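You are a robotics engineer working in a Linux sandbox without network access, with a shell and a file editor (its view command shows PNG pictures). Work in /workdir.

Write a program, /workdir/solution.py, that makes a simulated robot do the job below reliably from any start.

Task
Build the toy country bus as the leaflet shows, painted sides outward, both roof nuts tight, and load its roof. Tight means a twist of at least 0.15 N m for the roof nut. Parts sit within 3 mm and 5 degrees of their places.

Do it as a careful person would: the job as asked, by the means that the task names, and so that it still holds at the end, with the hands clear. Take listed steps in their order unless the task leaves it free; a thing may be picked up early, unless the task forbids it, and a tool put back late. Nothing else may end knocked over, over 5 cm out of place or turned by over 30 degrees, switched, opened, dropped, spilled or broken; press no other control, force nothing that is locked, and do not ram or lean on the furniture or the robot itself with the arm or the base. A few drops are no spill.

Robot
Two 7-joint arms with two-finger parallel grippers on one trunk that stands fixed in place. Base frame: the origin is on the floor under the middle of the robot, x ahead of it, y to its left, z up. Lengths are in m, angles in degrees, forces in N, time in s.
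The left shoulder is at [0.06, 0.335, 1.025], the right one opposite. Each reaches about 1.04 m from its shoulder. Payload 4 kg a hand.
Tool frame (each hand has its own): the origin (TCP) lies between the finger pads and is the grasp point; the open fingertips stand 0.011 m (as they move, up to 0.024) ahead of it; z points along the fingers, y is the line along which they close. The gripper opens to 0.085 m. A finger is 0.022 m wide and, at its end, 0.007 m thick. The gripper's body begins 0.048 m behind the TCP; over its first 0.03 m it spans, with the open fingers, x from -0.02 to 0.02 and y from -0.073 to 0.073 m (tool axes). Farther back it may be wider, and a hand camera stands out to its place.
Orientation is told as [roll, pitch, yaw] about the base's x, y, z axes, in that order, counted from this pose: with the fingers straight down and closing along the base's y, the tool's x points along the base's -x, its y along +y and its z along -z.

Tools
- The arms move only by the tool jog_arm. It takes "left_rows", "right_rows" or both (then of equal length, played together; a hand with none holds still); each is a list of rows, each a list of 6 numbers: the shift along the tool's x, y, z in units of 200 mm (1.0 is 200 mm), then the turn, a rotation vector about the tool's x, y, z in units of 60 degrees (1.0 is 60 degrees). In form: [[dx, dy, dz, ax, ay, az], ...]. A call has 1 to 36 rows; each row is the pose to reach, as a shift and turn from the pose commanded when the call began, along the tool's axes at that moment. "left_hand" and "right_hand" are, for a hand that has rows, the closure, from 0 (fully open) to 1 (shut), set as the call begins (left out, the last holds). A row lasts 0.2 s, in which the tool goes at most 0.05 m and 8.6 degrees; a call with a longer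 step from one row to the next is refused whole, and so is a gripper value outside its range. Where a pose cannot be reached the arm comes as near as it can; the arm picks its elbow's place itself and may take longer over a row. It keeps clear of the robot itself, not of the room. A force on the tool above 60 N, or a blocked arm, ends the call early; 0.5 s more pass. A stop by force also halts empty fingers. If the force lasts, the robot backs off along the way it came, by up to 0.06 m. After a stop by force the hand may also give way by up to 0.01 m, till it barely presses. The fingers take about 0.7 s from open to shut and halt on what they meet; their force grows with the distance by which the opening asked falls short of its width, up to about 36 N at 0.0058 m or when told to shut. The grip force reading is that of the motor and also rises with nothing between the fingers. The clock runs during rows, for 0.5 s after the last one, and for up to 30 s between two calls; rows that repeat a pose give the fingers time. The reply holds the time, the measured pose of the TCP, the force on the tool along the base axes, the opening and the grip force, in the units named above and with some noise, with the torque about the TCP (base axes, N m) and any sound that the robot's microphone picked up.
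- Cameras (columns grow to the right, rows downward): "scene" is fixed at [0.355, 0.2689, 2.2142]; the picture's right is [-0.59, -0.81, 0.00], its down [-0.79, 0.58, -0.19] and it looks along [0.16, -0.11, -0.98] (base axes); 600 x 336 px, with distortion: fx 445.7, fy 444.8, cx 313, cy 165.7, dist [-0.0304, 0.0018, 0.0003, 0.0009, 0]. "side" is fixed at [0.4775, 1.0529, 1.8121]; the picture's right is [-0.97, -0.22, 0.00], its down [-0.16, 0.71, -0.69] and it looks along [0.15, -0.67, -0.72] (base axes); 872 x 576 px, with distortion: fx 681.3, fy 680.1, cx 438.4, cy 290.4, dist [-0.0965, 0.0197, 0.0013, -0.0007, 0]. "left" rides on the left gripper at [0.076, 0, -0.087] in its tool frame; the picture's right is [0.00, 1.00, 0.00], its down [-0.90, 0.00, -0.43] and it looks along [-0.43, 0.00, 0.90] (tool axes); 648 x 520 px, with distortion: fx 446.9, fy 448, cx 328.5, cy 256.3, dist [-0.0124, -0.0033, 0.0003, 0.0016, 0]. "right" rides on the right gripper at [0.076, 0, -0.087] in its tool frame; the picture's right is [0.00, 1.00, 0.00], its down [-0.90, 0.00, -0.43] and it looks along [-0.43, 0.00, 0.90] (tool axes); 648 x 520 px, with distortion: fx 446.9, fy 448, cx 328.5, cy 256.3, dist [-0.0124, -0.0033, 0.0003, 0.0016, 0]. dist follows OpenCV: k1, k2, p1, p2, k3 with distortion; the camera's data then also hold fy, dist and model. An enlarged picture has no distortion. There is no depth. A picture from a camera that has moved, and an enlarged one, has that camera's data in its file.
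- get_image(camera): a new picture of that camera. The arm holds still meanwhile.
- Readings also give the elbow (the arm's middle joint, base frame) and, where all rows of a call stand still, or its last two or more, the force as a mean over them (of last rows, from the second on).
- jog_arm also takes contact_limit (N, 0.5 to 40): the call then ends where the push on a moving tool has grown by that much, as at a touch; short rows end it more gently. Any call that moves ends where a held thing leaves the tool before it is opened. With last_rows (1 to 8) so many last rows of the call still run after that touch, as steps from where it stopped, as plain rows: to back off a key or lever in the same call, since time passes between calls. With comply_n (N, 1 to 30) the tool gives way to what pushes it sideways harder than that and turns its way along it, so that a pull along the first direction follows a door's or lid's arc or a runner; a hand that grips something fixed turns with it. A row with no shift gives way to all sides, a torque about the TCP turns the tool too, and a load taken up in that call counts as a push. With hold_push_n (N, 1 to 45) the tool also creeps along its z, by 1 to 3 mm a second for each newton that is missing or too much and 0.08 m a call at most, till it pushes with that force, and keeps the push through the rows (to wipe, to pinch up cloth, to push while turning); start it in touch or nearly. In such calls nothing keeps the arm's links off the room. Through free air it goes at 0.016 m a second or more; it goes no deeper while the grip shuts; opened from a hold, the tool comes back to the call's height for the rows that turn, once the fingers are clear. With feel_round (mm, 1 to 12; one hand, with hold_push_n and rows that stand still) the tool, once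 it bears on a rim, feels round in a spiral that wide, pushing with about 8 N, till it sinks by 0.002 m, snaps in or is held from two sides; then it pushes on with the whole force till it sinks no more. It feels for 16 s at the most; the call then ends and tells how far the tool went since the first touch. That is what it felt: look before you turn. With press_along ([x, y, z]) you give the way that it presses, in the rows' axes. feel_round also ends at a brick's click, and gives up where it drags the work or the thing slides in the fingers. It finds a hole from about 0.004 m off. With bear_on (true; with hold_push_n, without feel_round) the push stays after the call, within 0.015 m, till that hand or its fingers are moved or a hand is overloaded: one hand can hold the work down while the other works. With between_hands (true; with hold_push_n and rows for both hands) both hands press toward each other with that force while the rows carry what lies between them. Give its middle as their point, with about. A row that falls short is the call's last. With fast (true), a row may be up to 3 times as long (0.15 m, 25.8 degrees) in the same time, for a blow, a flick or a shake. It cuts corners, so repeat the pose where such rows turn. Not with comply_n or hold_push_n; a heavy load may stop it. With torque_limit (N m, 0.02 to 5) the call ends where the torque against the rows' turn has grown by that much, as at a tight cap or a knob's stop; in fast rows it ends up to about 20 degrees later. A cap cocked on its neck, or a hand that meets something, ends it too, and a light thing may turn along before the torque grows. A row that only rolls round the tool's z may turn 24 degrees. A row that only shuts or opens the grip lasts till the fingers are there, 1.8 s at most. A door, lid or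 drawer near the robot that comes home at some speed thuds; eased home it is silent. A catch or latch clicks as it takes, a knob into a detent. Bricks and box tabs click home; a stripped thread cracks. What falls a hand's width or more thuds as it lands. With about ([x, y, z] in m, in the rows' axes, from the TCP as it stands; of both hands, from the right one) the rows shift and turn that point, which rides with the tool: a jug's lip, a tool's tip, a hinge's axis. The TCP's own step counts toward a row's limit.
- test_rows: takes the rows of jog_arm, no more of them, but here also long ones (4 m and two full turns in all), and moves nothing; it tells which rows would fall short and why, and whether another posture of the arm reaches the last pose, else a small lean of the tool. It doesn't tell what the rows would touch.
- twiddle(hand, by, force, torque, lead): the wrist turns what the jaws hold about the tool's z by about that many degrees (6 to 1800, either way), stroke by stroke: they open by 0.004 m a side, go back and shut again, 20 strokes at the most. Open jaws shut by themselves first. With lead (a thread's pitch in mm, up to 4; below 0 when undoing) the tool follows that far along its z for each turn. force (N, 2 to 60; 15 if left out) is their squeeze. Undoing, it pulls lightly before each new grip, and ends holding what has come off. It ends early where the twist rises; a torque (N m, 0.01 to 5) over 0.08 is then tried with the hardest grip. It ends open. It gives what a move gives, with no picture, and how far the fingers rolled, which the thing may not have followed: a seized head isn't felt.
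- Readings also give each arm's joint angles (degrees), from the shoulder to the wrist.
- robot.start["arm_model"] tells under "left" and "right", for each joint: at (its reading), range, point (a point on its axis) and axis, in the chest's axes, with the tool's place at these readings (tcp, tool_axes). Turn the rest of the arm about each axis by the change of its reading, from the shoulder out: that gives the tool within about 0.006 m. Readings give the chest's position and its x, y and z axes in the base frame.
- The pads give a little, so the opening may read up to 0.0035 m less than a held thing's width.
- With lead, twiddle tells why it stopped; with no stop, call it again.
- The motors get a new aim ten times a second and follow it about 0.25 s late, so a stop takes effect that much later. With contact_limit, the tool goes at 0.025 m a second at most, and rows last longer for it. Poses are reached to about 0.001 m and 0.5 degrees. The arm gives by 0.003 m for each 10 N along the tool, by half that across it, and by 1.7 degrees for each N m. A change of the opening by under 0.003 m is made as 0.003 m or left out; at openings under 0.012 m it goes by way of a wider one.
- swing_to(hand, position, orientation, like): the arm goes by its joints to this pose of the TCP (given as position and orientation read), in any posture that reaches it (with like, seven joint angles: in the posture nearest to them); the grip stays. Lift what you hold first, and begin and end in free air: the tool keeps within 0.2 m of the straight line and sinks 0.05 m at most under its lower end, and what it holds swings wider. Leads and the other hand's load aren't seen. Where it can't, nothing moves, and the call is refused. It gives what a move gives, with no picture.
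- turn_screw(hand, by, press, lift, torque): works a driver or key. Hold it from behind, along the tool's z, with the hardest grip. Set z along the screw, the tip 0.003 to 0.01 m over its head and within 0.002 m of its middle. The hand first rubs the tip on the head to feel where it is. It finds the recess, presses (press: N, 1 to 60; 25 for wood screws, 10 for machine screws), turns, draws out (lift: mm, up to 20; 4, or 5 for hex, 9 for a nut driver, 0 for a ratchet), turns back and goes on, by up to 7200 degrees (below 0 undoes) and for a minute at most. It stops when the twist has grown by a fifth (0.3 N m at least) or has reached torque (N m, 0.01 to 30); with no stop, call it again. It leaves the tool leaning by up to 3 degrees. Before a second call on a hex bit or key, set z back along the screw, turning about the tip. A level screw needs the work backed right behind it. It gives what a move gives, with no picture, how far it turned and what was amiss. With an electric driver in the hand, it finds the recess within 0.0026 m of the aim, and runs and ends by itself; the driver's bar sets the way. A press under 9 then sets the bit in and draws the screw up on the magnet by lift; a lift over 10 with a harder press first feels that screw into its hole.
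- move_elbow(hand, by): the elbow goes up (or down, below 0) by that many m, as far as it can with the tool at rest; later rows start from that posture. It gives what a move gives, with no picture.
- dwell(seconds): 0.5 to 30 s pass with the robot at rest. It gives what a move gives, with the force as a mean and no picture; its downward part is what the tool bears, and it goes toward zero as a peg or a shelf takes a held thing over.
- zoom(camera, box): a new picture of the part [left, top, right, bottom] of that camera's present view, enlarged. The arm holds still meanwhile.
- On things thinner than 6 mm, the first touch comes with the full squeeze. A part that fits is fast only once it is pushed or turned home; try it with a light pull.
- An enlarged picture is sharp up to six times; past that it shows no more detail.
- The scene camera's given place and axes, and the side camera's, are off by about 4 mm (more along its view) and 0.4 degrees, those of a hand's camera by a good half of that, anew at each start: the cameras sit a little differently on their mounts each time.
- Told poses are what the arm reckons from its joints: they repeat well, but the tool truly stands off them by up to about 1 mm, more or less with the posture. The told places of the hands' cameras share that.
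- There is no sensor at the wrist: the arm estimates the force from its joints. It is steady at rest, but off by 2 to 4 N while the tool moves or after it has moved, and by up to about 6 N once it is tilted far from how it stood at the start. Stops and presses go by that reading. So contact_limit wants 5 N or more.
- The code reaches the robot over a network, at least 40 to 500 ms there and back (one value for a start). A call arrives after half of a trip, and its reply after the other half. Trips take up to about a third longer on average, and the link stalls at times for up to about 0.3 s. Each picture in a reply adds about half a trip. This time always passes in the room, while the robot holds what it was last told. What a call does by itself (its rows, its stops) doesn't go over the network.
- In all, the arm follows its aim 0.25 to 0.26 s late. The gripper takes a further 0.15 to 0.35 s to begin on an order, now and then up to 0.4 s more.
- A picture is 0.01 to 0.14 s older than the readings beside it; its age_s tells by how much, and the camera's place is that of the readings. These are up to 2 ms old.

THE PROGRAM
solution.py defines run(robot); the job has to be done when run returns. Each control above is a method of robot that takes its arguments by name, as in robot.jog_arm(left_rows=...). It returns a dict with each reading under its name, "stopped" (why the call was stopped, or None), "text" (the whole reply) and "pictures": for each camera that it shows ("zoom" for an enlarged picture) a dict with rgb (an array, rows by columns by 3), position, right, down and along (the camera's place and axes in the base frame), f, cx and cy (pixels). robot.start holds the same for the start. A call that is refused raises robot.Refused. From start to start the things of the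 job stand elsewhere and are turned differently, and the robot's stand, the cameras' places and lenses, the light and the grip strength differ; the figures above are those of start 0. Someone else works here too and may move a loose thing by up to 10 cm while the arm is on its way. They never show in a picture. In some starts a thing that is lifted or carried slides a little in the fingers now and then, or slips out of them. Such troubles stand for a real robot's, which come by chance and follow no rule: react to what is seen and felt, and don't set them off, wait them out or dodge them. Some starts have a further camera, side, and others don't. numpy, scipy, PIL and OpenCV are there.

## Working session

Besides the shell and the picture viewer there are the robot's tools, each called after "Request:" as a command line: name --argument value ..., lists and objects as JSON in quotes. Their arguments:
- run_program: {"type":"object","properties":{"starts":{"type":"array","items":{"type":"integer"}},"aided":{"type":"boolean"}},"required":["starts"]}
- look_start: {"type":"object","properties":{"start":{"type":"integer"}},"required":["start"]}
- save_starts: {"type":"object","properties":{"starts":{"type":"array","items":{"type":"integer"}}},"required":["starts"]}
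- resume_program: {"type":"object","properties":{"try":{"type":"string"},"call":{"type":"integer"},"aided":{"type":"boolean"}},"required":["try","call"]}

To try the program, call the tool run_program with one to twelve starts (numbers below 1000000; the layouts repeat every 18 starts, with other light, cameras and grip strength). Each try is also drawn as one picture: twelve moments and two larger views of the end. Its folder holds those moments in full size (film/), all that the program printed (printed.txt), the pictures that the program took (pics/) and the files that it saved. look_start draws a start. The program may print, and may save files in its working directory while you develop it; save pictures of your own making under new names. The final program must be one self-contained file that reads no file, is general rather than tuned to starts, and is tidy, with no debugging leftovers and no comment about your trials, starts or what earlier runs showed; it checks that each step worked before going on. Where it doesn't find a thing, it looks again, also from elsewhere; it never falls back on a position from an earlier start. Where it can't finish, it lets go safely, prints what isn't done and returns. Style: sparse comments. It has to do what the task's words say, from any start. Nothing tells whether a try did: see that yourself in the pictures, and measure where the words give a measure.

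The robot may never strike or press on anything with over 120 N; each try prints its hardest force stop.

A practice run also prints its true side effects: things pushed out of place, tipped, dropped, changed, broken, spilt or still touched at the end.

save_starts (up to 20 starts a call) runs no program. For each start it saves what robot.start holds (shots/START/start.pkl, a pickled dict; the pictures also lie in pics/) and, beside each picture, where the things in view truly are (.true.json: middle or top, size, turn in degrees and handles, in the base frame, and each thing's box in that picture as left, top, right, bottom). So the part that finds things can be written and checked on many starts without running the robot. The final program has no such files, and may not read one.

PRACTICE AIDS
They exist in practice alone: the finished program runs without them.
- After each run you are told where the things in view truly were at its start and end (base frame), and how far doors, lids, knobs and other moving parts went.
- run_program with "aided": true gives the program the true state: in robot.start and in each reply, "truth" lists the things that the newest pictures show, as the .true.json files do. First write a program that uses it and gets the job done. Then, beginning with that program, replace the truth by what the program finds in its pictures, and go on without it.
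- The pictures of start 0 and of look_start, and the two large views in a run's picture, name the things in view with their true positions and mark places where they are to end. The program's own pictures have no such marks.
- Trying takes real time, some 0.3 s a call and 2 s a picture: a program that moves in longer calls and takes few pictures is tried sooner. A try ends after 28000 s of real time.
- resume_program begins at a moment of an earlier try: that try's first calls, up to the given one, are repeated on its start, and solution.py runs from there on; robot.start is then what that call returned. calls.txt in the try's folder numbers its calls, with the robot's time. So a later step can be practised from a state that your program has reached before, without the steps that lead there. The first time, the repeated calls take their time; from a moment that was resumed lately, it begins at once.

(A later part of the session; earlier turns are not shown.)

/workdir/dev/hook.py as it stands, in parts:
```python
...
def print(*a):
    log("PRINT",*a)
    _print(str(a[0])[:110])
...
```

View /tmp/last044.png

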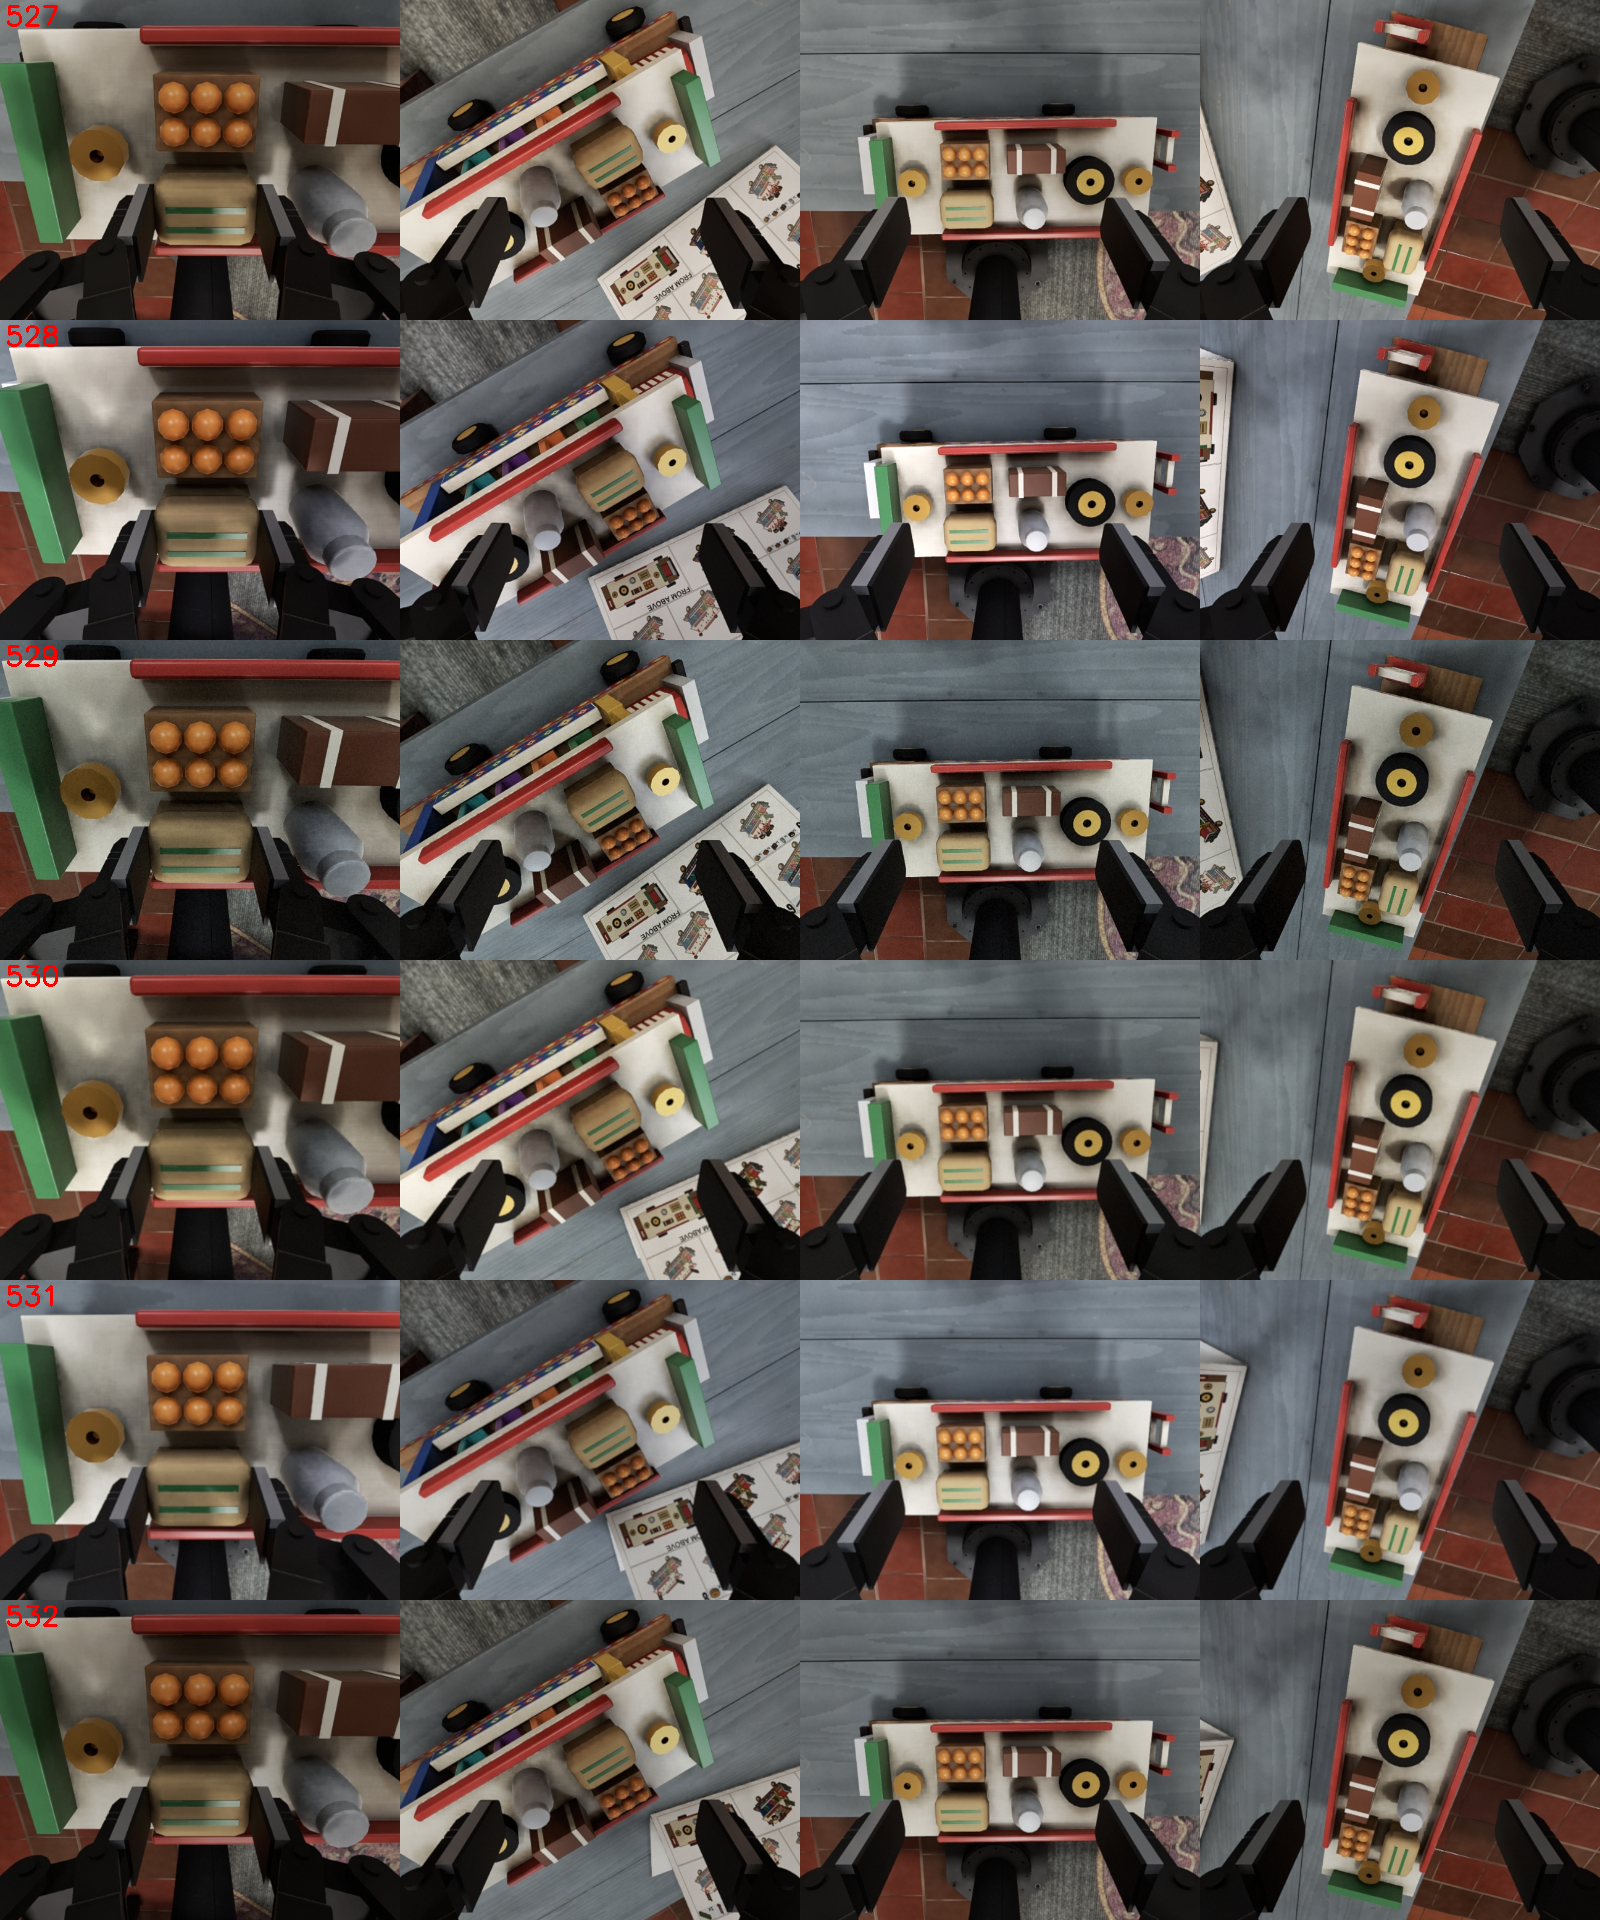

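View /workdir/runs/044_start527/film.png

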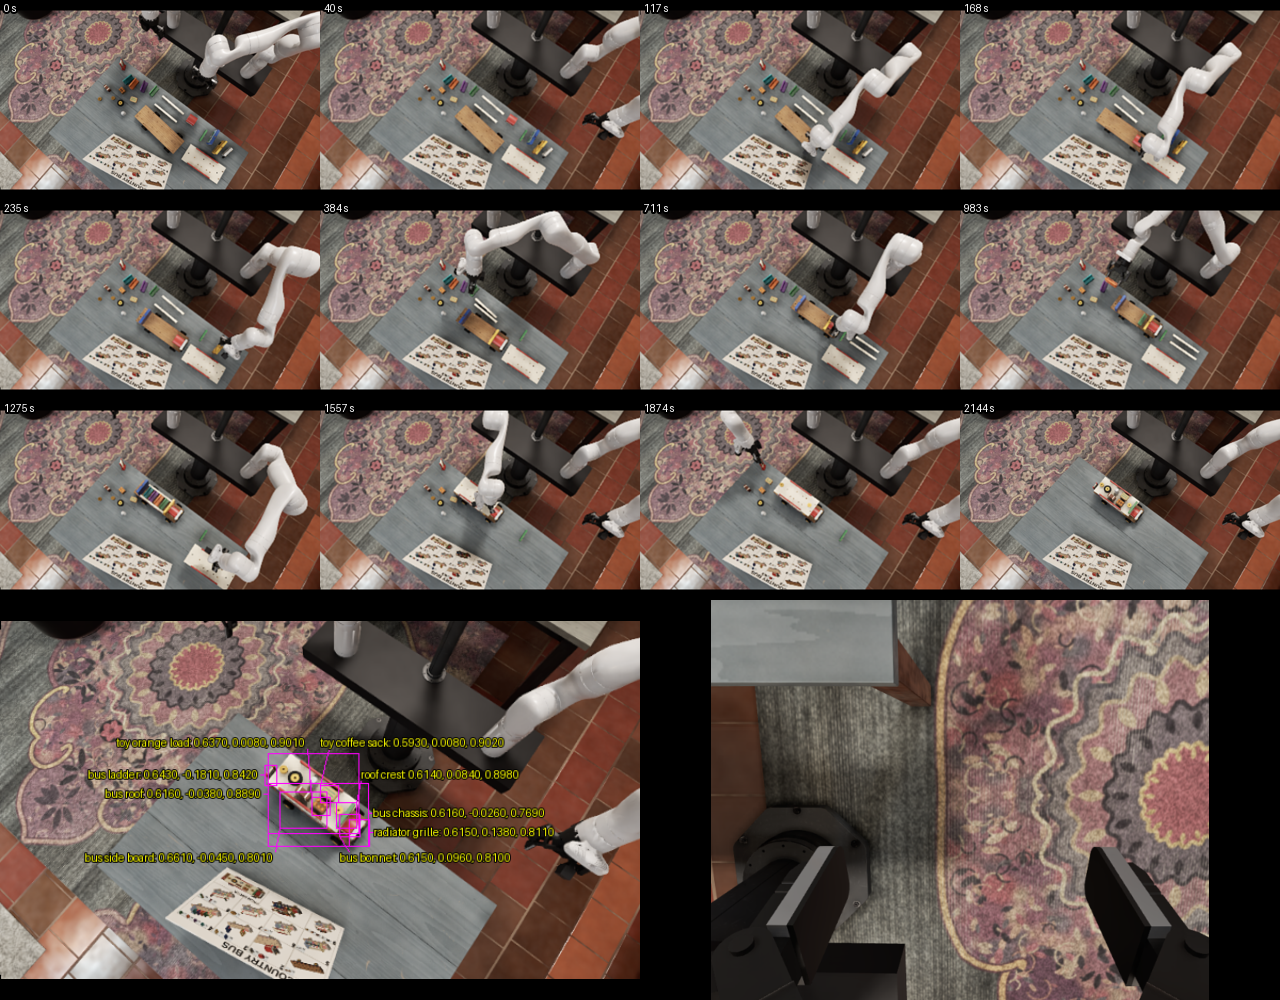

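```bash
cd /workdir; wc -l src/*.py; grep -n "did not get down" -B45 -A25 src/*.py | cut -d- -f2- | cut -c1-170 | head -150
```

```text
    74 src/p0_head.py
   194 src/p1_shapes.py
    83 src/p2_models.py
   132 src/p3_fit.py
   207 src/p4_arm.py
   336 src/p5_find.py
   197 src/p6_plan.py
   303 src/p7_bench.py
   481 src/p8_job.py
  2007 total
19-
20-
21-class Builder(Bench):
22-    def __init__(self, robot):
23-        super().__init__(robot)
24-        self.focus, self.attempt = self.chassis, None
25-
26-    # ------------------------------------------------------------ taking and standing down
27-
28-    def plan(self, thing, goals, start=None, **limits):
29-        """The best way to carry a thing, from its own place or another, to one of the goals.
30-
31-        What lies too far off for a square grasp is taken with the pads tipped against it."""
32-        after = self.relief([thing])
33-        remote = start is None and all(arm.ease(tool_pose(thing.middle, 180)) < 0 for arm in self.arms)
34-        start = thing.pose if start is None else start
35-        before = Relief(self.placed([thing]) + [(thing.shape, start)], self.table)
36-        starts = [(T, 0.0) for T in variants(thing.shape, start, half=True)]
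37-        best = functools.partial(best_plan, self.arms, thing.shape, starts, goals, before, after, thing.failures)
38-        return best(**limits) or (best(leans=(0,), cant=True) if remote else None)
39-
40-    def failure(self, text):
41-        """A trouble that may lie with the latest grasp."""
42-        self.focus.failures.append(self.attempt)
43-        return Trouble(text)
44-
45-    def take(self, thing, plan):
46-        """Looks at the thing from close by and grasps it."""
47-        arm, twirl = plan.arm, inv(thing.pose) @ plan.start
48-        self.focus, self.attempt = thing, (arm, plan.start @ plan.grasp)
49-        if arm.bend < 0:
50-            self.park(arm)
51-            arm.unwind()
52-        for back in (35 * MM, 90 * MM):
53-            look = plan.start @ plan.grasp @ frame((0, 0, -back))
54-            look = raised(look, max(0, self.headroom(arm, self.relief(), look, plan.opening)))
55-            self.travel(arm, arm.within(look), plan.opening)
56-            if seen := self.confirm(thing.base or thing, arm.look()):
57-                break
58-        if not seen or thing.shape.offset(thing.pose @ twirl, plan.start) > 7 * MM:
59-            raise Trouble(f'the {thing.kind} is not where it was')
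60-        thing.pose = thing.pose @ twirl
61-        goal = thing.pose @ plan.grasp
62-        self.travel(arm, raised(goal, max(8 * MM, self.headroom(arm, self.relief(), goal, grade=4))))
63-        if arm.glide(goal, step=10 * MM, contact_limit=TOUCH) and arm.tool[2, 3] > goal[2, 3] + 3 * MM:
src/p8_job.py:64:            raise self.failure(f'the fingers did not get down to the {thing.kind}')
65-        arm.span = plan.width
66-        if arm.jaws(0) > plan.width + 2 * MM or not arm.grips():
67-            arm.jaws(plan.opening)
68-            raise self.failure(f'the fingers missed the {thing.kind}')
69-        arm.held, slip = thing, untwist(inv(arm.tool) @ goal) * (1, 0, 1, 0, 1, 0)
70-        arm.grip = arm.first_grip = twist(slip) @ inv(plan.grasp)
71-
72-    def let_go(self, arm, play=5 * MM):
73-        arm.held.pose, arm.held = arm.tool @ arm.grip, None
74-        arm.jaws(min(WIDE, arm.span + play))
75-
76-    def set_down(self, arm, goal):
77-        """Lays the held part on the table and sees that it stays as laid."""
78-        thing = arm.held
79-        self.travel(arm, raised(goal @ inv(arm.grip), 15 * MM))
80-        for _ in range(3):
81-            self.confirm_held(arm, arm.look())
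82-            if gap(thing.pose, goal)[1] < 3:
83-                break
84-            self.travel(arm, raised(goal @ inv(arm.grip), 15 * MM))
85-        self.move(arm, raised(goal @ inv(arm.grip), 6 * MM))
86-        arm.glide(raised(goal @ inv(arm.grip), -6 * MM), step=3 * MM, contact_limit=TOUCH)
87-        self.let_go(arm, 10 * MM)
88-        thing.pose = thing.shape.laid(thing.pose, self.level)
89-        self.move(arm, arm.within(arm.tool @ frame((0, 0, -35 * MM))), step=15 * MM)
```

```bash
cd /workdir; awk '$2>270 && $2<730' runs/044_start527/calls.txt | awk '{printf "%s:%s:%s ", $1,$2,$4} END{print ""}'; ls runs/044_start527/pics | grep png | sed -n 55,150p | tr '\n' ' '; cat runs/044_start527/pics/$(ls runs/044_start527/pics | grep json | sed -n 80p) | head -c 900
```

```text
127:271.3:jog_arm 128:273.1:jog_arm 129:274.7:jog_arm 130:274.9:get_image 131:276.5:jog_arm 132:276.8:get_image 133:279.2:jog_arm 134:279.6:get_image 135:282.8:jog_arm 136:283.0:get_image 137:288.3:jog_arm 138:288.6:get_image 139:291.8:jog_arm 140:292.1:get_image 141:325.6:jog_arm 142:325.9:get_image 143:329.2:jog_arm 144:329.5:get_image 145:334.3:jog_arm 146:334.6:get_image 147:337.4:jog_arm 148:337.9:get_image 149:362.9:jog_arm 150:363.2:get_image 151:365.0:jog_arm 152:366.0:jog_arm 153:367.8:jog_arm 154:368.9:jog_arm 155:370.9:jog_arm 156:371.1:get_image 157:374.3:jog_arm 158:374.6:get_image 159:379.8:jog_arm 160:380.1:get_image 161:383.8:jog_arm 162:384.1:get_image 163:413.1:jog_arm 164:413.4:get_image 165:416.6:jog_arm 166:416.9:get_image 167:421.7:jog_arm 168:422.0:get_image 169:424.8:jog_arm 170:425.1:get_image 171:450.6:jog_arm 172:450.9:get_image 173:452.8:jog_arm 174:453.8:jog_arm 175:455.5:jog_arm 176:456.6:jog_arm 177:459.3:jog_arm 178:459.6:get_image 179:463.7:jog_arm 180:463.9:get_image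 181:469.2:jog_arm 182:469.4:get_image 183:473.2:jog_arm 184:473.5:get_image 185:508.2:jog_arm 186:508.6:get_image 187:511.8:jog_arm 188:512.1:get_image 189:517.1:jog_arm 190:517.4:get_image 191:520.4:jog_arm 192:520.6:get_image 193:546.0:jog_arm 194:546.3:get_image 195:548.3:jog_arm 196:549.4:jog_arm 197:551.0:jog_arm 198:552.1:jog_arm 199:557.4:jog_arm 200:558.3:jog_arm 201:558.6:get_image 202:561.9:jog_arm 203:562.2:get_image 204:567.4:jog_arm 205:567.7:get_image 206:571.4:jog_arm 207:571.7:get_image 208:606.4:jog_arm 209:606.7:get_image 210:609.9:jog_arm 211:610.2:get_image 212:615.0:jog_arm 213:615.3:get_image 214:618.1:jog_arm 215:618.5:get_image 216:638.4:jog_arm 217:638.8:get_image 218:640.6:jog_arm 219:641.6:jog_arm 220:643.1:jog_arm 221:644.5:jog_arm 222:645.9:jog_arm 223:648.9:jog_arm 224:650.3:jog_arm 225:650.5:get_image 226:651.7:jog_arm 227:653.6:jog_arm 228:655.0:jog_arm 229:656.5:jog_arm 230:656.9:get_image 231:664.4:jog_arm 232:665.6:jog_arm 233:665.9:get_image 234:667.8:jog_arm 235:668.8:jog_arm 236:670.3:jog_arm 237:671.7:jog_arm 238:673.6:jog_arm 239:676.5:jog_arm 240:678.4:jog_arm 241:678.7:get_image 242:679.9:jog_arm 243:681.8:jog_arm 244:683.3:jog_arm 245:685.4:jog_arm 246:685.7:get_image 247:690.3:jog_arm 248:693.4:jog_arm 249:695.2:jog_arm 250:695.5:get_image 251:697.0:jog_arm 252:698.2:jog_arm 253:699.9:jog_arm 254:702.0:jog_arm 255:705.0:jog_arm 256:706.4:jog_arm 257:707.6:jog_arm 258:707.9:get_image 259:711.0:jog_arm 260:716.2:jog_arm 261:717.6:jog_arm 262:719.3:jog_arm 263:719.6:get_image 264:720.9:jog_arm 265:721.9:jog_arm 266:723.7:jog_arm 267:725.8:jog_arm 268:727.6:jog_arm 269:729.6:jog_arm 
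188_left.png 191_left.png 194_left.png 196_left.png 198_left.png 200_left.png 203_left.png 209_left.png 211_left.png 213_left.png 215_left.png 218_left.png 220_left.png 222_left.png 224_left.png 227_left.png 234_left.png 236_left.png 238_left.png 240_left.png 243_left.png 245_left.png 247_left.png 249_left.png 252_left.png 260_left.png 265_left.png 268_left.png 277_left.png 282_left.png 286_left.png 294_left.png 300_left.png 308_left.png 311_left.png 314_left.png 317_left.png 321_left.png 326_right.png 338_left.png 340_left.png 342_left.png 346_right.png 349_right.png 351_right.png 353_right.png 358_right.png 362_left.png 364_left.png 366_left.png 368_left.png 371_right.png 374_right.png 376_right.png 378_right.png 381_right.png 383_right.png 387_right.png 391_right.png 396_left.png 405_left.png 410_left.png 413_right.png 421_right.png 424_right.png 426_right.png 429_right.png 431_right.png 436_right.png 444_right.png 447_right.png 450_right.png 453_right.png 456_right.png 459_right.png 467_right.png 470_right.png 473_right.png 476_right.png 479_right.png 483_left.png 491_left.png 495_left.png 505_left.png 508_left.png 517_left.png 521_left.png 525_left.png 533_left.png 536_left.png 546_left.png 548_left.png 552_left.png 554_left.png 557_left.png 561_right.png {"position": [0.6174, 0.4113, 0.8745], "right": [-0.9989, -0.0476, 0.0037], "down": [-0.0413, 0.9001, 0.4337], "along": [-0.024, 0.4331, -0.901], "f": 446.9, "cx": 328.5, "cy": 256.3, "fy": 448.0, "dist": [-0.0124, -0.0033, 0.0003, 0.0016, 0], "model": "radial", "age_s": 0.027}
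```

```bash
cd /workdir; python - <<'E'
import glob,cv2,numpy as np
d='runs/044_start527/pics/'
fs=sorted(glob.glob(d+'*.png'),key=lambda f:int(f.split('/')[-1].split('_')[0]))
fs=[f for f in fs if 145<=int(f.split('/')[-1].split('_')[0])<=268]
print([f.split('/')[-1] for f in fs])
ims=[]
for f in fs:
    im=cv2.resize(cv2.imread(f),(260,208)); cv2.putText(im,f.split('/')[-1][:-4],(3,16),0,0.55,(0,0,255),2); ims.append(im)
while len(ims)%7: ims.append(np.zeros_like(ims[0]))
cv2.imwrite('/tmp/m527.png',np.vstack([np.hstack(ims[i:i+7]) for i in range(0,len(ims),7)]))
E
```

```text
['147_left.png', '151_left.png', '155_left.png', '157_left.png', '160_left.png', '162_left.png', '164_left.png', '166_left.png', '169_left.png', '171_left.png', '173_left.png', '175_left.png', '178_left.png', '184_left.png', '186_left.png', '188_left.png', '191_left.png', '194_left.png', '196_left.png', '198_left.png', '200_left.png', '203_left.png', '209_left.png', '211_left.png', '213_left.png', '215_left.png', '218_left.png', '220_left.png', '222_left.png', '224_left.png', '227_left.png', '234_left.png', '236_left.png', '238_left.png', '240_left.png', '243_left.png', '245_left.png', '247_left.png', '249_left.png', '252_left.png', '260_left.png', '265_left.png', '268_left.png']
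```

View /tmp/m527.png

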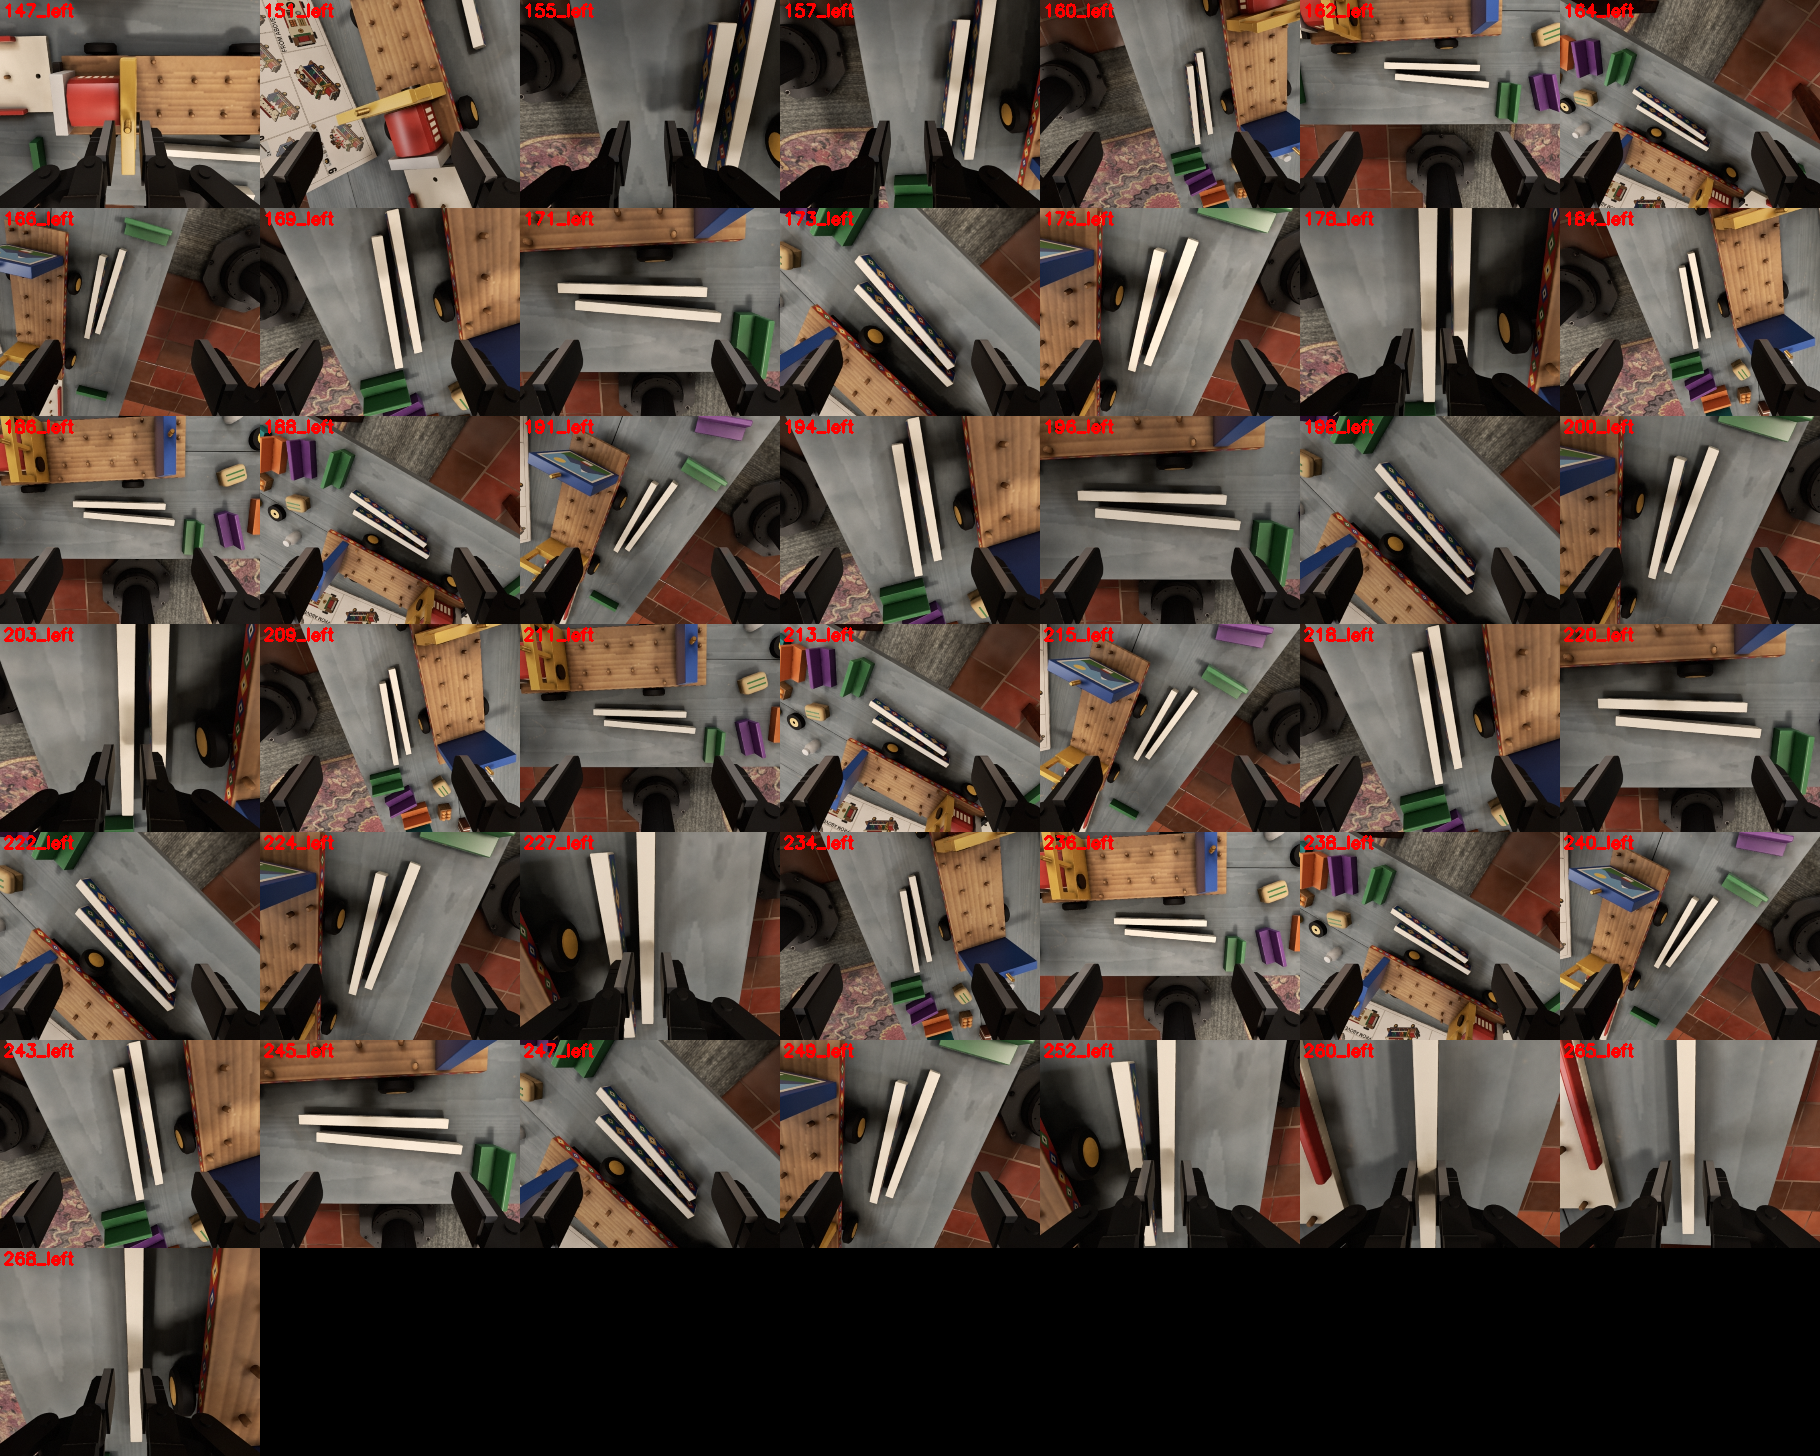

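```bash
cd /workdir; sed -n 1,18p src/p8_job.py; sed -n 90,481p src/p8_job.py
```

```text
# ---------------------------------------------------------------- building the bus

PEG, STUD = 9 * MM, 16 * MM
TOUCH, PATIENCE, AWKWARD = 6, 12, -2.5
BERTH, SIDELONG = (-0.255, -0.11, 0), (-0.12, 0, 0.17)
HANDLES = {'bonnet': 0.5, 'windscreen': 1.0, 'orange seat': 0.0, 'purple seat': 0.2}
DROPS = {'board': 11 * MM}
SEARCH = [(0, 0, 0), (0, 0, 0), (1.5, 0, 0), (-1.5, 0, 0), (0, 1.5, 0), (0, -1.5, 0),
          (3, 0, 0), (-3, 0, 0), (0, 0, 1.5), (0, 0, -1.5)]
TORQUE, PROOF, PITCH = 0.3, 0.23, 1 * MM


def variants(shape, T, half=False):
    """The poses that come to the same as T."""
    spins = range(0, 180 if half else 360, 30) if shape.is_round and abs(T[2, 2]) > 0.995 else [0]
    return [T @ turn('z', angle) for angle in spins]
        if not self.confirm(thing, arm.look()):
            raise self.failure(f'the {thing.kind} did not stay as it was laid')

    def spots(self, thing, rests, banned=(), elbow_room=45 * MM):
        """Free places on the table, the handiest first: for each, the thing's poses there with their costs."""
        shape, relief = thing.shape, Relief(self.placed([thing]) + list(banned), self.table)
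        grid = table_grid(self.table, 12 * MM)[:28].reshape(-1, 3)
        stances = [(turn('z', yaw_of(self.chassis.pose) + angle) @ rest, 0 if shape.is_round else abs(angle) / 90)
                   for rest in rests for angle in (0, -30, 30, -60, 60, -90, 90, -120, 120, -150, 150, 180)]
        gaps = []
        for T, _ in stances:
            points = grid[:, None] + apply(T, shape.cloud[::4])
            gaps.append(relief.clearance(points) * on_table(self.table, points, 15 * MM).all(1))
        far = np.min([np.linalg.norm((grid - arm.shoulder)[:, :2], axis=1) for arm in self.arms], axis=0)
        brink = np.abs(apply(inv(self.table), grid)[:, :2]) - SHAPES['table'].points.max(0)[:2]
        edge = np.maximum(brink + (elbow_room, 100 * MM), 0) @ (1, 0.5)
        score = (np.minimum(gaps[0], elbow_room) - 0.5 * np.maximum(far - 0.63, 0) - edge
                 - 0.04 * np.linalg.norm(grid - thing.pose[:3, 3], axis=1)) - (gaps[0] < 15 * MM)
        while score.max() > -0.2:
            k = score.argmax()
            yield [(frame(grid[k]) @ T, cost) for (T, cost), left in zip(stances, gaps) if left[k] >= 15 * MM]
            score[np.linalg.norm(grid - grid[k], axis=1) < elbow_room + 5 * MM] = -1

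    def leading_to(self, thing, stances, goals, **limits):
        """Those of the stances from which one carry reaches a goal, each with the cost of that."""
        plans = ((T, self.plan(thing, goals, T, **limits)) for T, _ in stances)
        return [(T, 2 - plan.merit / 2) for T, plan in plans if plan]

    def stages(self, thing, banned, choose):
        """The sets of poses by way of which a thing comes to stand in a free place, the last set first."""
        for turnings, elbow_room in ((0, 45 * MM), (3, 80 * MM)):
            rests = thing.shape.rests if turnings else thing.shape.rests[:1]
            for stances in itertools.islice(self.spots(thing, rests, banned, elbow_room), 12):
                stages = [self.plan(thing, stances) and choose([stance for stance in stances if stance[0][2, 2] > 0.99])]
                while stages[-1]:
                    if self.plan(thing, stages[-1]):
                        return stages
                    stances = [stance for stance in stances if not any(stance[0] is T for T, _ in stages[-1])]
                    stages.append(len(stages) <= turnings and self.leading_to(thing, stances, stages[-1]))

    def carry(self, thing, stages):
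        fallen = not thing.stands
        for goals in reversed(stages):
            plan = self.plan(thing, goals)
            if not plan:
                raise Trouble(f'no grasp serves to turn the {thing.kind}')
            self.take(thing, plan)
            self.set_down(plan.arm, plan.goal)
        if fallen and thing.shape.mark:
            self.reorient(thing, self.look_across(thing))
            if not thing.stands:
                raise Trouble(f'the {thing.kind} stands on its head')

    def shove(self, thing, distance=55 * MM):
        """Pushes a part toward the open with the shut fingers."""
        points, others, everything = apply(thing.pose, thing.shape.cloud), self.relief([thing]), self.relief()
        middle = np.r_[thing.middle[:2], max(points[:, 2].min(), self.level) + fingertip(0) + 4 * MM]
        pushes = []
        for arm, angle, roll in itertools.product(self.arms, range(0, 360, 15), range(0, 360, 90)):
            way, side, _ = turn('z', angle)[:3, :3].T
            rear = ((points - middle) @ way)[np.abs((points - middle) @ side) < 12 * MM].min() - 9 * MM
            places = middle + np.outer(rear + np.linspace(-10 * MM, distance, 8), way)
            start, end = (tool_pose(place, angle + roll) for place in places[[0, -1]])
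            if (min(arm.ease(start), arm.ease(end)) > 0 and on_table(self.table, points + distance * way, 20 * MM).all()
                    and hand_lift(everything, 0, start[:3, :3], places[:1], 1)[0] < 0
                    and hand_lift(others, 0, start[:3, :3], places, 1).max() < 0):
                jam = sum(max(others.lift(points + share * distance * way, 0), 0) for share in (0.5, 1))
                pushes.append((others.clearance(points + distance * way) - jam, arm, start, end))
        if pushes:
            _, arm, start, end = max(pushes, key=lambda push: push[0])
            self.focus = thing
            arm.jaws(0)
            self.travel(arm, raised(start, np.ptp(points[:, 2]) + 10 * MM))
            if not arm.glide(start, step=10 * MM, contact_limit=TOUCH):
                arm.glide(end, step=10 * MM, contact_limit=TOUCH)
                arm.glide(frame(unit((start - end)[:3, 3]) * 10 * MM) @ arm.tool, contact_limit=TOUCH)
            self.move(arm, raised(arm.tool, 120 * MM))

    def restand(self, thing, banned=(), choose=list):
        """Stands a loose thing upright in a free place, turning it over step by step if it has fallen.

        Where the hand has no room for that, a neighbour is moved away first, or else the thing is pushed free."""
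        relief = Relief([(thing.shape, thing.pose)], self.table)
        gaps = {t: relief.clearance(apply(t.pose, t.shape.cloud)) for t in self.loose() if t is not thing}
        neighbours = sorted((t for t in gaps if gaps[t] < 50 * MM), key=gaps.get)
        while not (stages := self.stages(thing, banned, choose)):
            if not neighbours:
                self.shove(thing)
                raise Trouble(f'the hand had no room to grasp the {thing.kind}')
            other = neighbours.pop(0)
            if stages := self.stages(other, [*banned, (other.shape, other.pose)], list):
                self.carry(other, stages)
        self.carry(thing, stages)

    def put_aside(self, arm):
        """Lays down what the hand holds, where that is easiest with the grip as it is."""
        thing, relief = arm.held, self.relief()
        self.confirm_held(arm, arm.look())

        def effort(goal):
            tool = goal @ inv(arm.grip)
            return max(hand_lift(relief, arm.span + 10 * MM, tool[:3, :3], tool[None, :3, 3], 1)[0], 0) + max(10 * MM - arm.ease(tool), 0)

        spots = itertools.islice(self.spots(thing, [thing.shape.rest_like(thing.pose)]), 12)
        self.set_down(arm, min((T for stances in spots for T, _ in stances), key=effort))

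    # ------------------------------------------------------------ fitting parts

    def line_up(self, arm, base, place, height):
        """Brings the held part to that height over its place, going by the pictures."""
        thing = arm.held
        for _ in range(4):
            view = arm.look()
            if not self.confirm_held(arm, view):
                raise Trouble(f'the {thing.kind} is not seen in the fingers')
            if thing is not self.roof and not self.confirm(base, view):
                raise Trouble('the bus is not seen under the hand')
            goal = base.pose @ place
            above, beside = thing.shape.misfit(thing.pose, goal)
            if above < height + 4 * MM and beside < 0.7 * MM:
                return
            if above > height + 4 * MM or beside > 3 * MM:
                self.move(arm, raised(goal, max(height, (thing.pose - goal)[2, 3])) @ inv(arm.grip))
            if blocked := arm.glide(raised(goal, height) @ inv(arm.grip), step=10 * MM, contact_limit=TOUCH):
                self.move(arm, raised(arm.tool, 6 * MM))
            elif above < height + 4 * MM and beside < 2 * MM:
                return
            arm.settle()
        if blocked and thing.kind == 'board' and above > height + 10 * MM:
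            raise self.failure('the board catches on its way down')

    def hover(self, arm, goal, height):
        """Carries the held part over the goal, or a little aside where something tall is close."""
        relief = self.relief()
        poses = [goal @ frame((x * MM, 0, 0)) @ inv(arm.grip) for x in (0, 8, -8)]
        heights = [max(height, self.headroom(arm, relief, T, grade=3)) for T in poses]
        k = np.argmin(np.add(heights, (0, 30 * MM, 30 * MM)))
        self.travel(arm, arm.within(raised(poses[k], heights[k])))

    def insert(self, arm, base, place, drop):
        """Lowers the held part onto its pegs, trying round about them if it misses."""
        thing = arm.held
        height = max((STUD if thing is self.roof else PEG) + 3 * MM, drop + MM)
        floor = (base.pose @ place @ inv(arm.grip))[2, 3] + drop
        self.hover(arm, base.pose @ place, height + 7 * MM)
        closing = yaw_of(inv(arm.grip) @ turn('z', 90))
        for along, across, swivel in SEARCH:
            shift = apply(turn('z', closing), (across * MM, along * MM, 0))
            aim = place @ upright(*shift, np.degrees(swivel * MM / thing.shape.radius))
            self.line_up(arm, base, aim, height)
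            if self.slide_home(arm, base.pose @ aim, floor) if drop else self.lower_home(arm, base, aim):
                return
            self.move(arm, raised(arm.tool, max(height - (thing.pose - base.pose @ place)[2, 3], 4 * MM)))
        raise self.failure(f'the {thing.kind} did not go onto its pegs')

    def lower_home(self, arm, base, place):
        """The pegs need no push, and a push on an overhang would tip the bus."""
        low, unslid = (raised(base.pose @ place, MM) @ inv(grip) for grip in (arm.grip, arm.first_grip))
        low[2, 3] = min(low[2, 3], unslid[2, 3] + MM)
        arm.glide(low, step=2 * MM, contact_limit=TOUCH)
        view = arm.look()
        seen = self.confirm_held(arm, view) and (arm.held is self.roof or self.confirm(base, view))
        return seen and arm.held.shape.misfit(arm.held.pose, base.pose @ place)[0] < 4.5 * MM

    def slide_home(self, arm, goal, floor):
        """Where the fingers can't follow the part down, it slides onto its pegs between them."""
        low = goal @ inv(arm.grip)
        low[2, 3] = max(low[2, 3], floor)
        arm.glide(low, step=3 * MM, contact_limit=TOUCH)
        arm.jaws(arm.span + 2.5 * MM)
        top = apply(goal, arm.held.shape.points)[:, 2].max()
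        over = raised(low, top + 3.5 * MM - apply(low, hand_cloud(12)[0])[:, 2].min())
        arm.glide(over)
        if arm.jaws(0) < arm.span - 5 * MM:
            arm.glide(raised(over, -9 * MM), step=3 * MM, contact_limit=15)
            arm.glide(over)
            arm.grip = inv(arm.tool) @ goal
            return True
        arm.jaws(arm.span + 2.5 * MM)
        arm.glide(raised(low, floor - low[2, 3]), step=3 * MM, contact_limit=TOUCH)
        arm.jaws(0)
        arm.held.pose = raised(goal, PEG - 2 * MM)
        arm.grip = arm.first_grip = inv(arm.tool) @ arm.held.pose
        return False

    def set_on_stud(self, arm, base, place):
        self.hover(arm, base.pose @ place, 18 * MM)
        self.line_up(arm, base, place, 11 * MM)
        arm.glide(raised(base.pose @ place, 2 * MM) @ inv(arm.grip), step=3 * MM, contact_limit=TOUCH)

    def screw_down(self, arm, base, place):
        """Turns the nut in the fingers until it is down and has twice withstood the twist.

        A weak grip slips on the tight nut at the full torque, so the proof is made with less."""
        nut, arm.held, stops, rolled = arm.held, None, 0, 0
        for _ in range(9):
            angle, tight = arm.tighten(PROOF if stops or rolled / 360 * PITCH > THREAD else TORQUE, PITCH)
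            stops, rolled = (stops + 1) * tight, rolled + angle
            view = arm.look()
            self.confirm(base, view)
            seat = base.pose @ place
            guess = raised(seat, np.clip(arm.tool[2, 3] - fingertip(arm.span) - seat[2, 3] - 3 * MM, 0, THREAD))
            T, quality, _ = fit(nut.shape, guess, [view], np.r_[0.4 * MM, 0.4 * MM, 3 * MM, np.radians([0.1, 0.1, 15])],
                                self.placed([nut]))
            nut.pose = T if quality > SURE else guess
            height = (nut.pose - seat)[2, 3]
            if stops >= 2 and (height < PLAY or rolled / 360 * PITCH > THREAD - 2 * MM):
                return
            if quality < SURE and not tight:
                break
            self.move(arm, tool_pose(seat[:3, 3] + (max(height, 0) + 3 * MM + fingertip(arm.span)) * UP, arm.attitude(arm.aim)[0]))
        raise Trouble('the nut did not come down tight')

    def see_home(self, thing, base, place, view):
        thing.pose = base.pose @ place
        self.confirm(base, view)
        thing.pose, quality, _ = self.refit(thing.shape, base.pose @ place, [view], spread(0.8, 0.6), spread(4, 4), [thing])
        return (quality > (SURE if thing.shape.is_round else PLAIN)
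                and max(thing.shape.misfit(thing.pose, base.pose @ place)) < PLAY)

    def check(self, arm, thing, base, place):
        """Draws the hand back and sees from above and from the side whether the part sits in its place."""
        thing.pose = base.pose @ place
        self.move(arm, raised(arm.tool, 30 * MM))
        if not (self.see_home(thing, base, place, arm.look())
                and self.see_home(thing, base, place, *self.look_at(thing.middle, [SIDELONG], [arm]))):
            raise self.failure(f'the {thing.kind} does not sit in its place')

    def fetch(self, thing, goal):
        """The plan that takes a part to its place, after standing it elsewhere if no grasp serves both ends."""
        limits = dict(leans=(0,)) if thing.kind == 'nut' else {}
        goals = [(raised(T, DROPS.get(thing.kind, 0)), 0) for T in variants(thing.shape, goal)]
        plan = (thing.pose[2, 2] > 0.995 if thing.shape.is_round else thing.stands) and self.plan(thing, goals, **limits)
        if not plan or plan.merit < AWKWARD:
            self.restand(thing, choose=lambda stances: self.leading_to(thing, stances, goals, **limits))
            plan = self.plan(thing, goals, **limits)
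        if not plan:
            raise Trouble(f'no grasp takes the {thing.kind} to its place')
        return plan

    def install(self, thing, step):
        (base, place), seated = self.site(step), self.sits(thing, step)
        if seated:
            thing.pose = raised(base.pose @ place, max((thing.pose - base.pose @ place)[2, 3], 0))
        plan = self.fetch(thing, base.pose @ place)
        arm, drop = plan.arm, DROPS.get(thing.kind, 0)
        place = inv(base.pose) @ raised(plan.goal, -drop)
        if thing is self.roof:
            self.travel(arm, arm.within(raised(plan.goal @ plan.grasp, 20 * MM)), WIDE)
            self.confirm(base, arm.look())
        self.take(thing, plan)
        if thing.kind == 'nut':
            if not seated:
                self.set_on_stud(arm, base, place)
            self.screw_down(arm, base, place)
        else:
            self.insert(arm, base, place, drop)
            self.let_go(arm)
        self.check(arm, thing, base, place)

    # ------------------------------------------------------------ bringing the bus within reach

    def drag(self, goal):
        """Slides the bus to the goal by a part that is fitted on it, if one can be grasped."""
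        bus, shift = self.family(self.chassis), goal @ inv(self.chassis.pose)
        before, after = self.relief(), self.relief(bus)
        plans = {t: best_plan(self.arms, t.shape, [(t.pose, HANDLES[t.kind])], [(shift @ t.pose, 0)], before, after)
                 for t in bus if t.kind in HANDLES}
        handle = max((t for t in plans if plans[t]), key=lambda t: plans[t].merit, default=None)
        if not handle:
            return
        arm, relative = plans[handle].arm, inv(self.chassis.pose) @ handle.pose
        self.take(handle, plans[handle])
        arm.held, tool = None, goal @ relative @ inv(arm.grip)
        arm.glide(raised(tool, arm.tool[2, 3] - tool[2, 3]), step=12 * MM)
        T = arm.tool @ arm.grip @ inv(relative)
        self.put(self.chassis, upright(*T[:2, 3], goal[2, 3], yaw_of(T)))
        arm.jaws(plans[handle].opening)
        self.move(arm, raised(arm.tool, 45 * MM))
        if not self.confirm(self.chassis, arm.look()):
            raise Trouble('the bus did not follow the hand')

    def swept(self, goal):
        """The chassis's poses on its way to the goal."""
        T = self.chassis.pose
        return [upright(*(T + share * (goal - T))[:3, 3], yaw_of(T) + share * wrap(yaw_of(goal) - yaw_of(T)))
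                for share in np.linspace(0, 1, 9)]

    def nudge(self):
        """Draws the bus as near to the shoulders as the loose things allow."""
        relief, T = self.relief(self.family(self.chassis)), self.chassis.pose
        outline = self.chassis.shape.cloud[::3]
        needed = min(38 * MM, relief.clearance(apply(T, outline)))

        def effort(U):
            places = apply(U, np.array([(-158, 0, 0), (SEAT_X['green'], 0, 0), (SEAT_X['teal'], 0, 0)]) * MM)
            reach = np.min([np.linalg.norm((places - arm.shoulder)[:, :2], axis=1) for arm in self.arms], axis=0)
            return np.maximum(reach - 0.68, 0).sum() + 0.1 * gap(T, U)[0] + abs(wrap(yaw_of(U) + 90)) * 0.5 * MM

        poses = [frame((-dx * MM, dy * MM, 0)) @ T @ turn('z', angle)
                 for dx in range(0, 130, 8) for dy in range(-20, 110, 10) for angle in range(-12, 13, 3)]
        for goal in sorted(poses, key=effort):
            if effort(goal) > effort(T) - 25 * MM:
                return
            if (relief.clearance(apply(goal, outline)) >= needed
                    and min(relief.clearance(apply(U, outline)) for U in self.swept(goal)) > 8 * MM):
                return self.drag(goal)

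    def berth_pose(self):
        """Where both hands reach the bus from straight above."""
        return upright(*apply(self.table, BERTH)[:2], self.chassis.pose[2, 3], yaw_of(self.table) - 90)

    def clear_lane(self, things, goal):
        """Stands aside those of the things that lie on the bus's way to the goal."""
        lane = [(self.chassis.shape, T) for T in self.swept(self.berth_pose()) + [self.chassis.pose]]
        relief = Relief([(self.chassis.shape, T) for T in self.swept(goal)], self.table)
        for thing in sorted(things, key=lambda t: t.pose[0, 3]):
            if relief.clearance(apply(thing.pose, thing.shape.cloud)) < 12 * MM:
                self.restand(thing, lane)

    def make_way(self, thing):
        """Brings the bus nearer, as far as the next part needs it, and keeps it free of loose things."""
        berth = self.berth_pose()
        if thing.kind == 'green seat':
            self.clear_lane([t for t in self.loose() if t.kind == 'board'], berth)
        if thing.kind in ('grille', 'green seat'):
            self.nudge()
        if thing.kind in ('board', 'roof') and self.chassis.shape.offset(self.chassis.pose, berth) > 30 * MM:
            self.clear_lane(self.loose(), berth)
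            self.drag(berth)
        self.clear_lane([t for t in self.loose() if t is not thing], self.chassis.pose)

    # ------------------------------------------------------------ the job

    def steps_left(self):
        return [k for k in range(len(STEPS)) if k not in [thing.step for thing in self.things]]

    def do_step(self, step):
        parts = [thing for thing in self.loose() if thing.kind == STEPS[step][0]]
        thing = self.focus = max(parts, key=lambda t: (self.sits(t, step), t is self.focus))
        if not self.sits(thing, step):
            self.make_way(thing)
        if thing.kind == 'nut' or not self.sits(thing, step):
            self.install(thing, step)
        self.join(thing, step)

    def empty_hands(self):
        for arm in (a for a in self.arms if a.held):
            arm.jaws(0)
            if arm.grips():
                self.put_aside(arm)
            else:
                self.let_go(arm)

    def build(self):
        """Works through the steps. After any trouble, before the roof and at the end, it takes a new look at things."""
        self.survey()
        troubles, unsure = collections.Counter(), False
        while self.steps_left() or unsure:
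            try:
                if unsure:
                    self.empty_hands()
                    self.review(self.focus if self.steps_left() else self.chassis)
                    unsure = False
                else:
                    self.do_step(self.steps_left()[0])
                    unsure = [STEPS[step][0] for step in self.steps_left()[:1]] in ([], ['roof'])
            except Trouble as trouble:
                print(f'Trouble: {trouble}.')
                unsure = True
            troubles[len(self.steps_left())] += unsure
            if max(troubles.values()) > PATIENCE:
                return

    def finish(self):
        """Lets go, draws the hands clear and tells what is left undone."""
        with contextlib.suppress(Trouble):
            self.empty_hands()
        for arm in self.arms:
            with contextlib.suppress(Trouble):
                self.park(arm)
        left = [STEPS[step][0] for step in self.steps_left()]
        print(f'Not done. Still to be fitted: {", ".join(left)}.' if left else 'The bus is built and loaded.')


def run(robot):
    builder = Builder(robot)
    try:
        builder.build()
    except Exception as reason:
        print(f'Stopping: {reason}.')
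    builder.finish()
```

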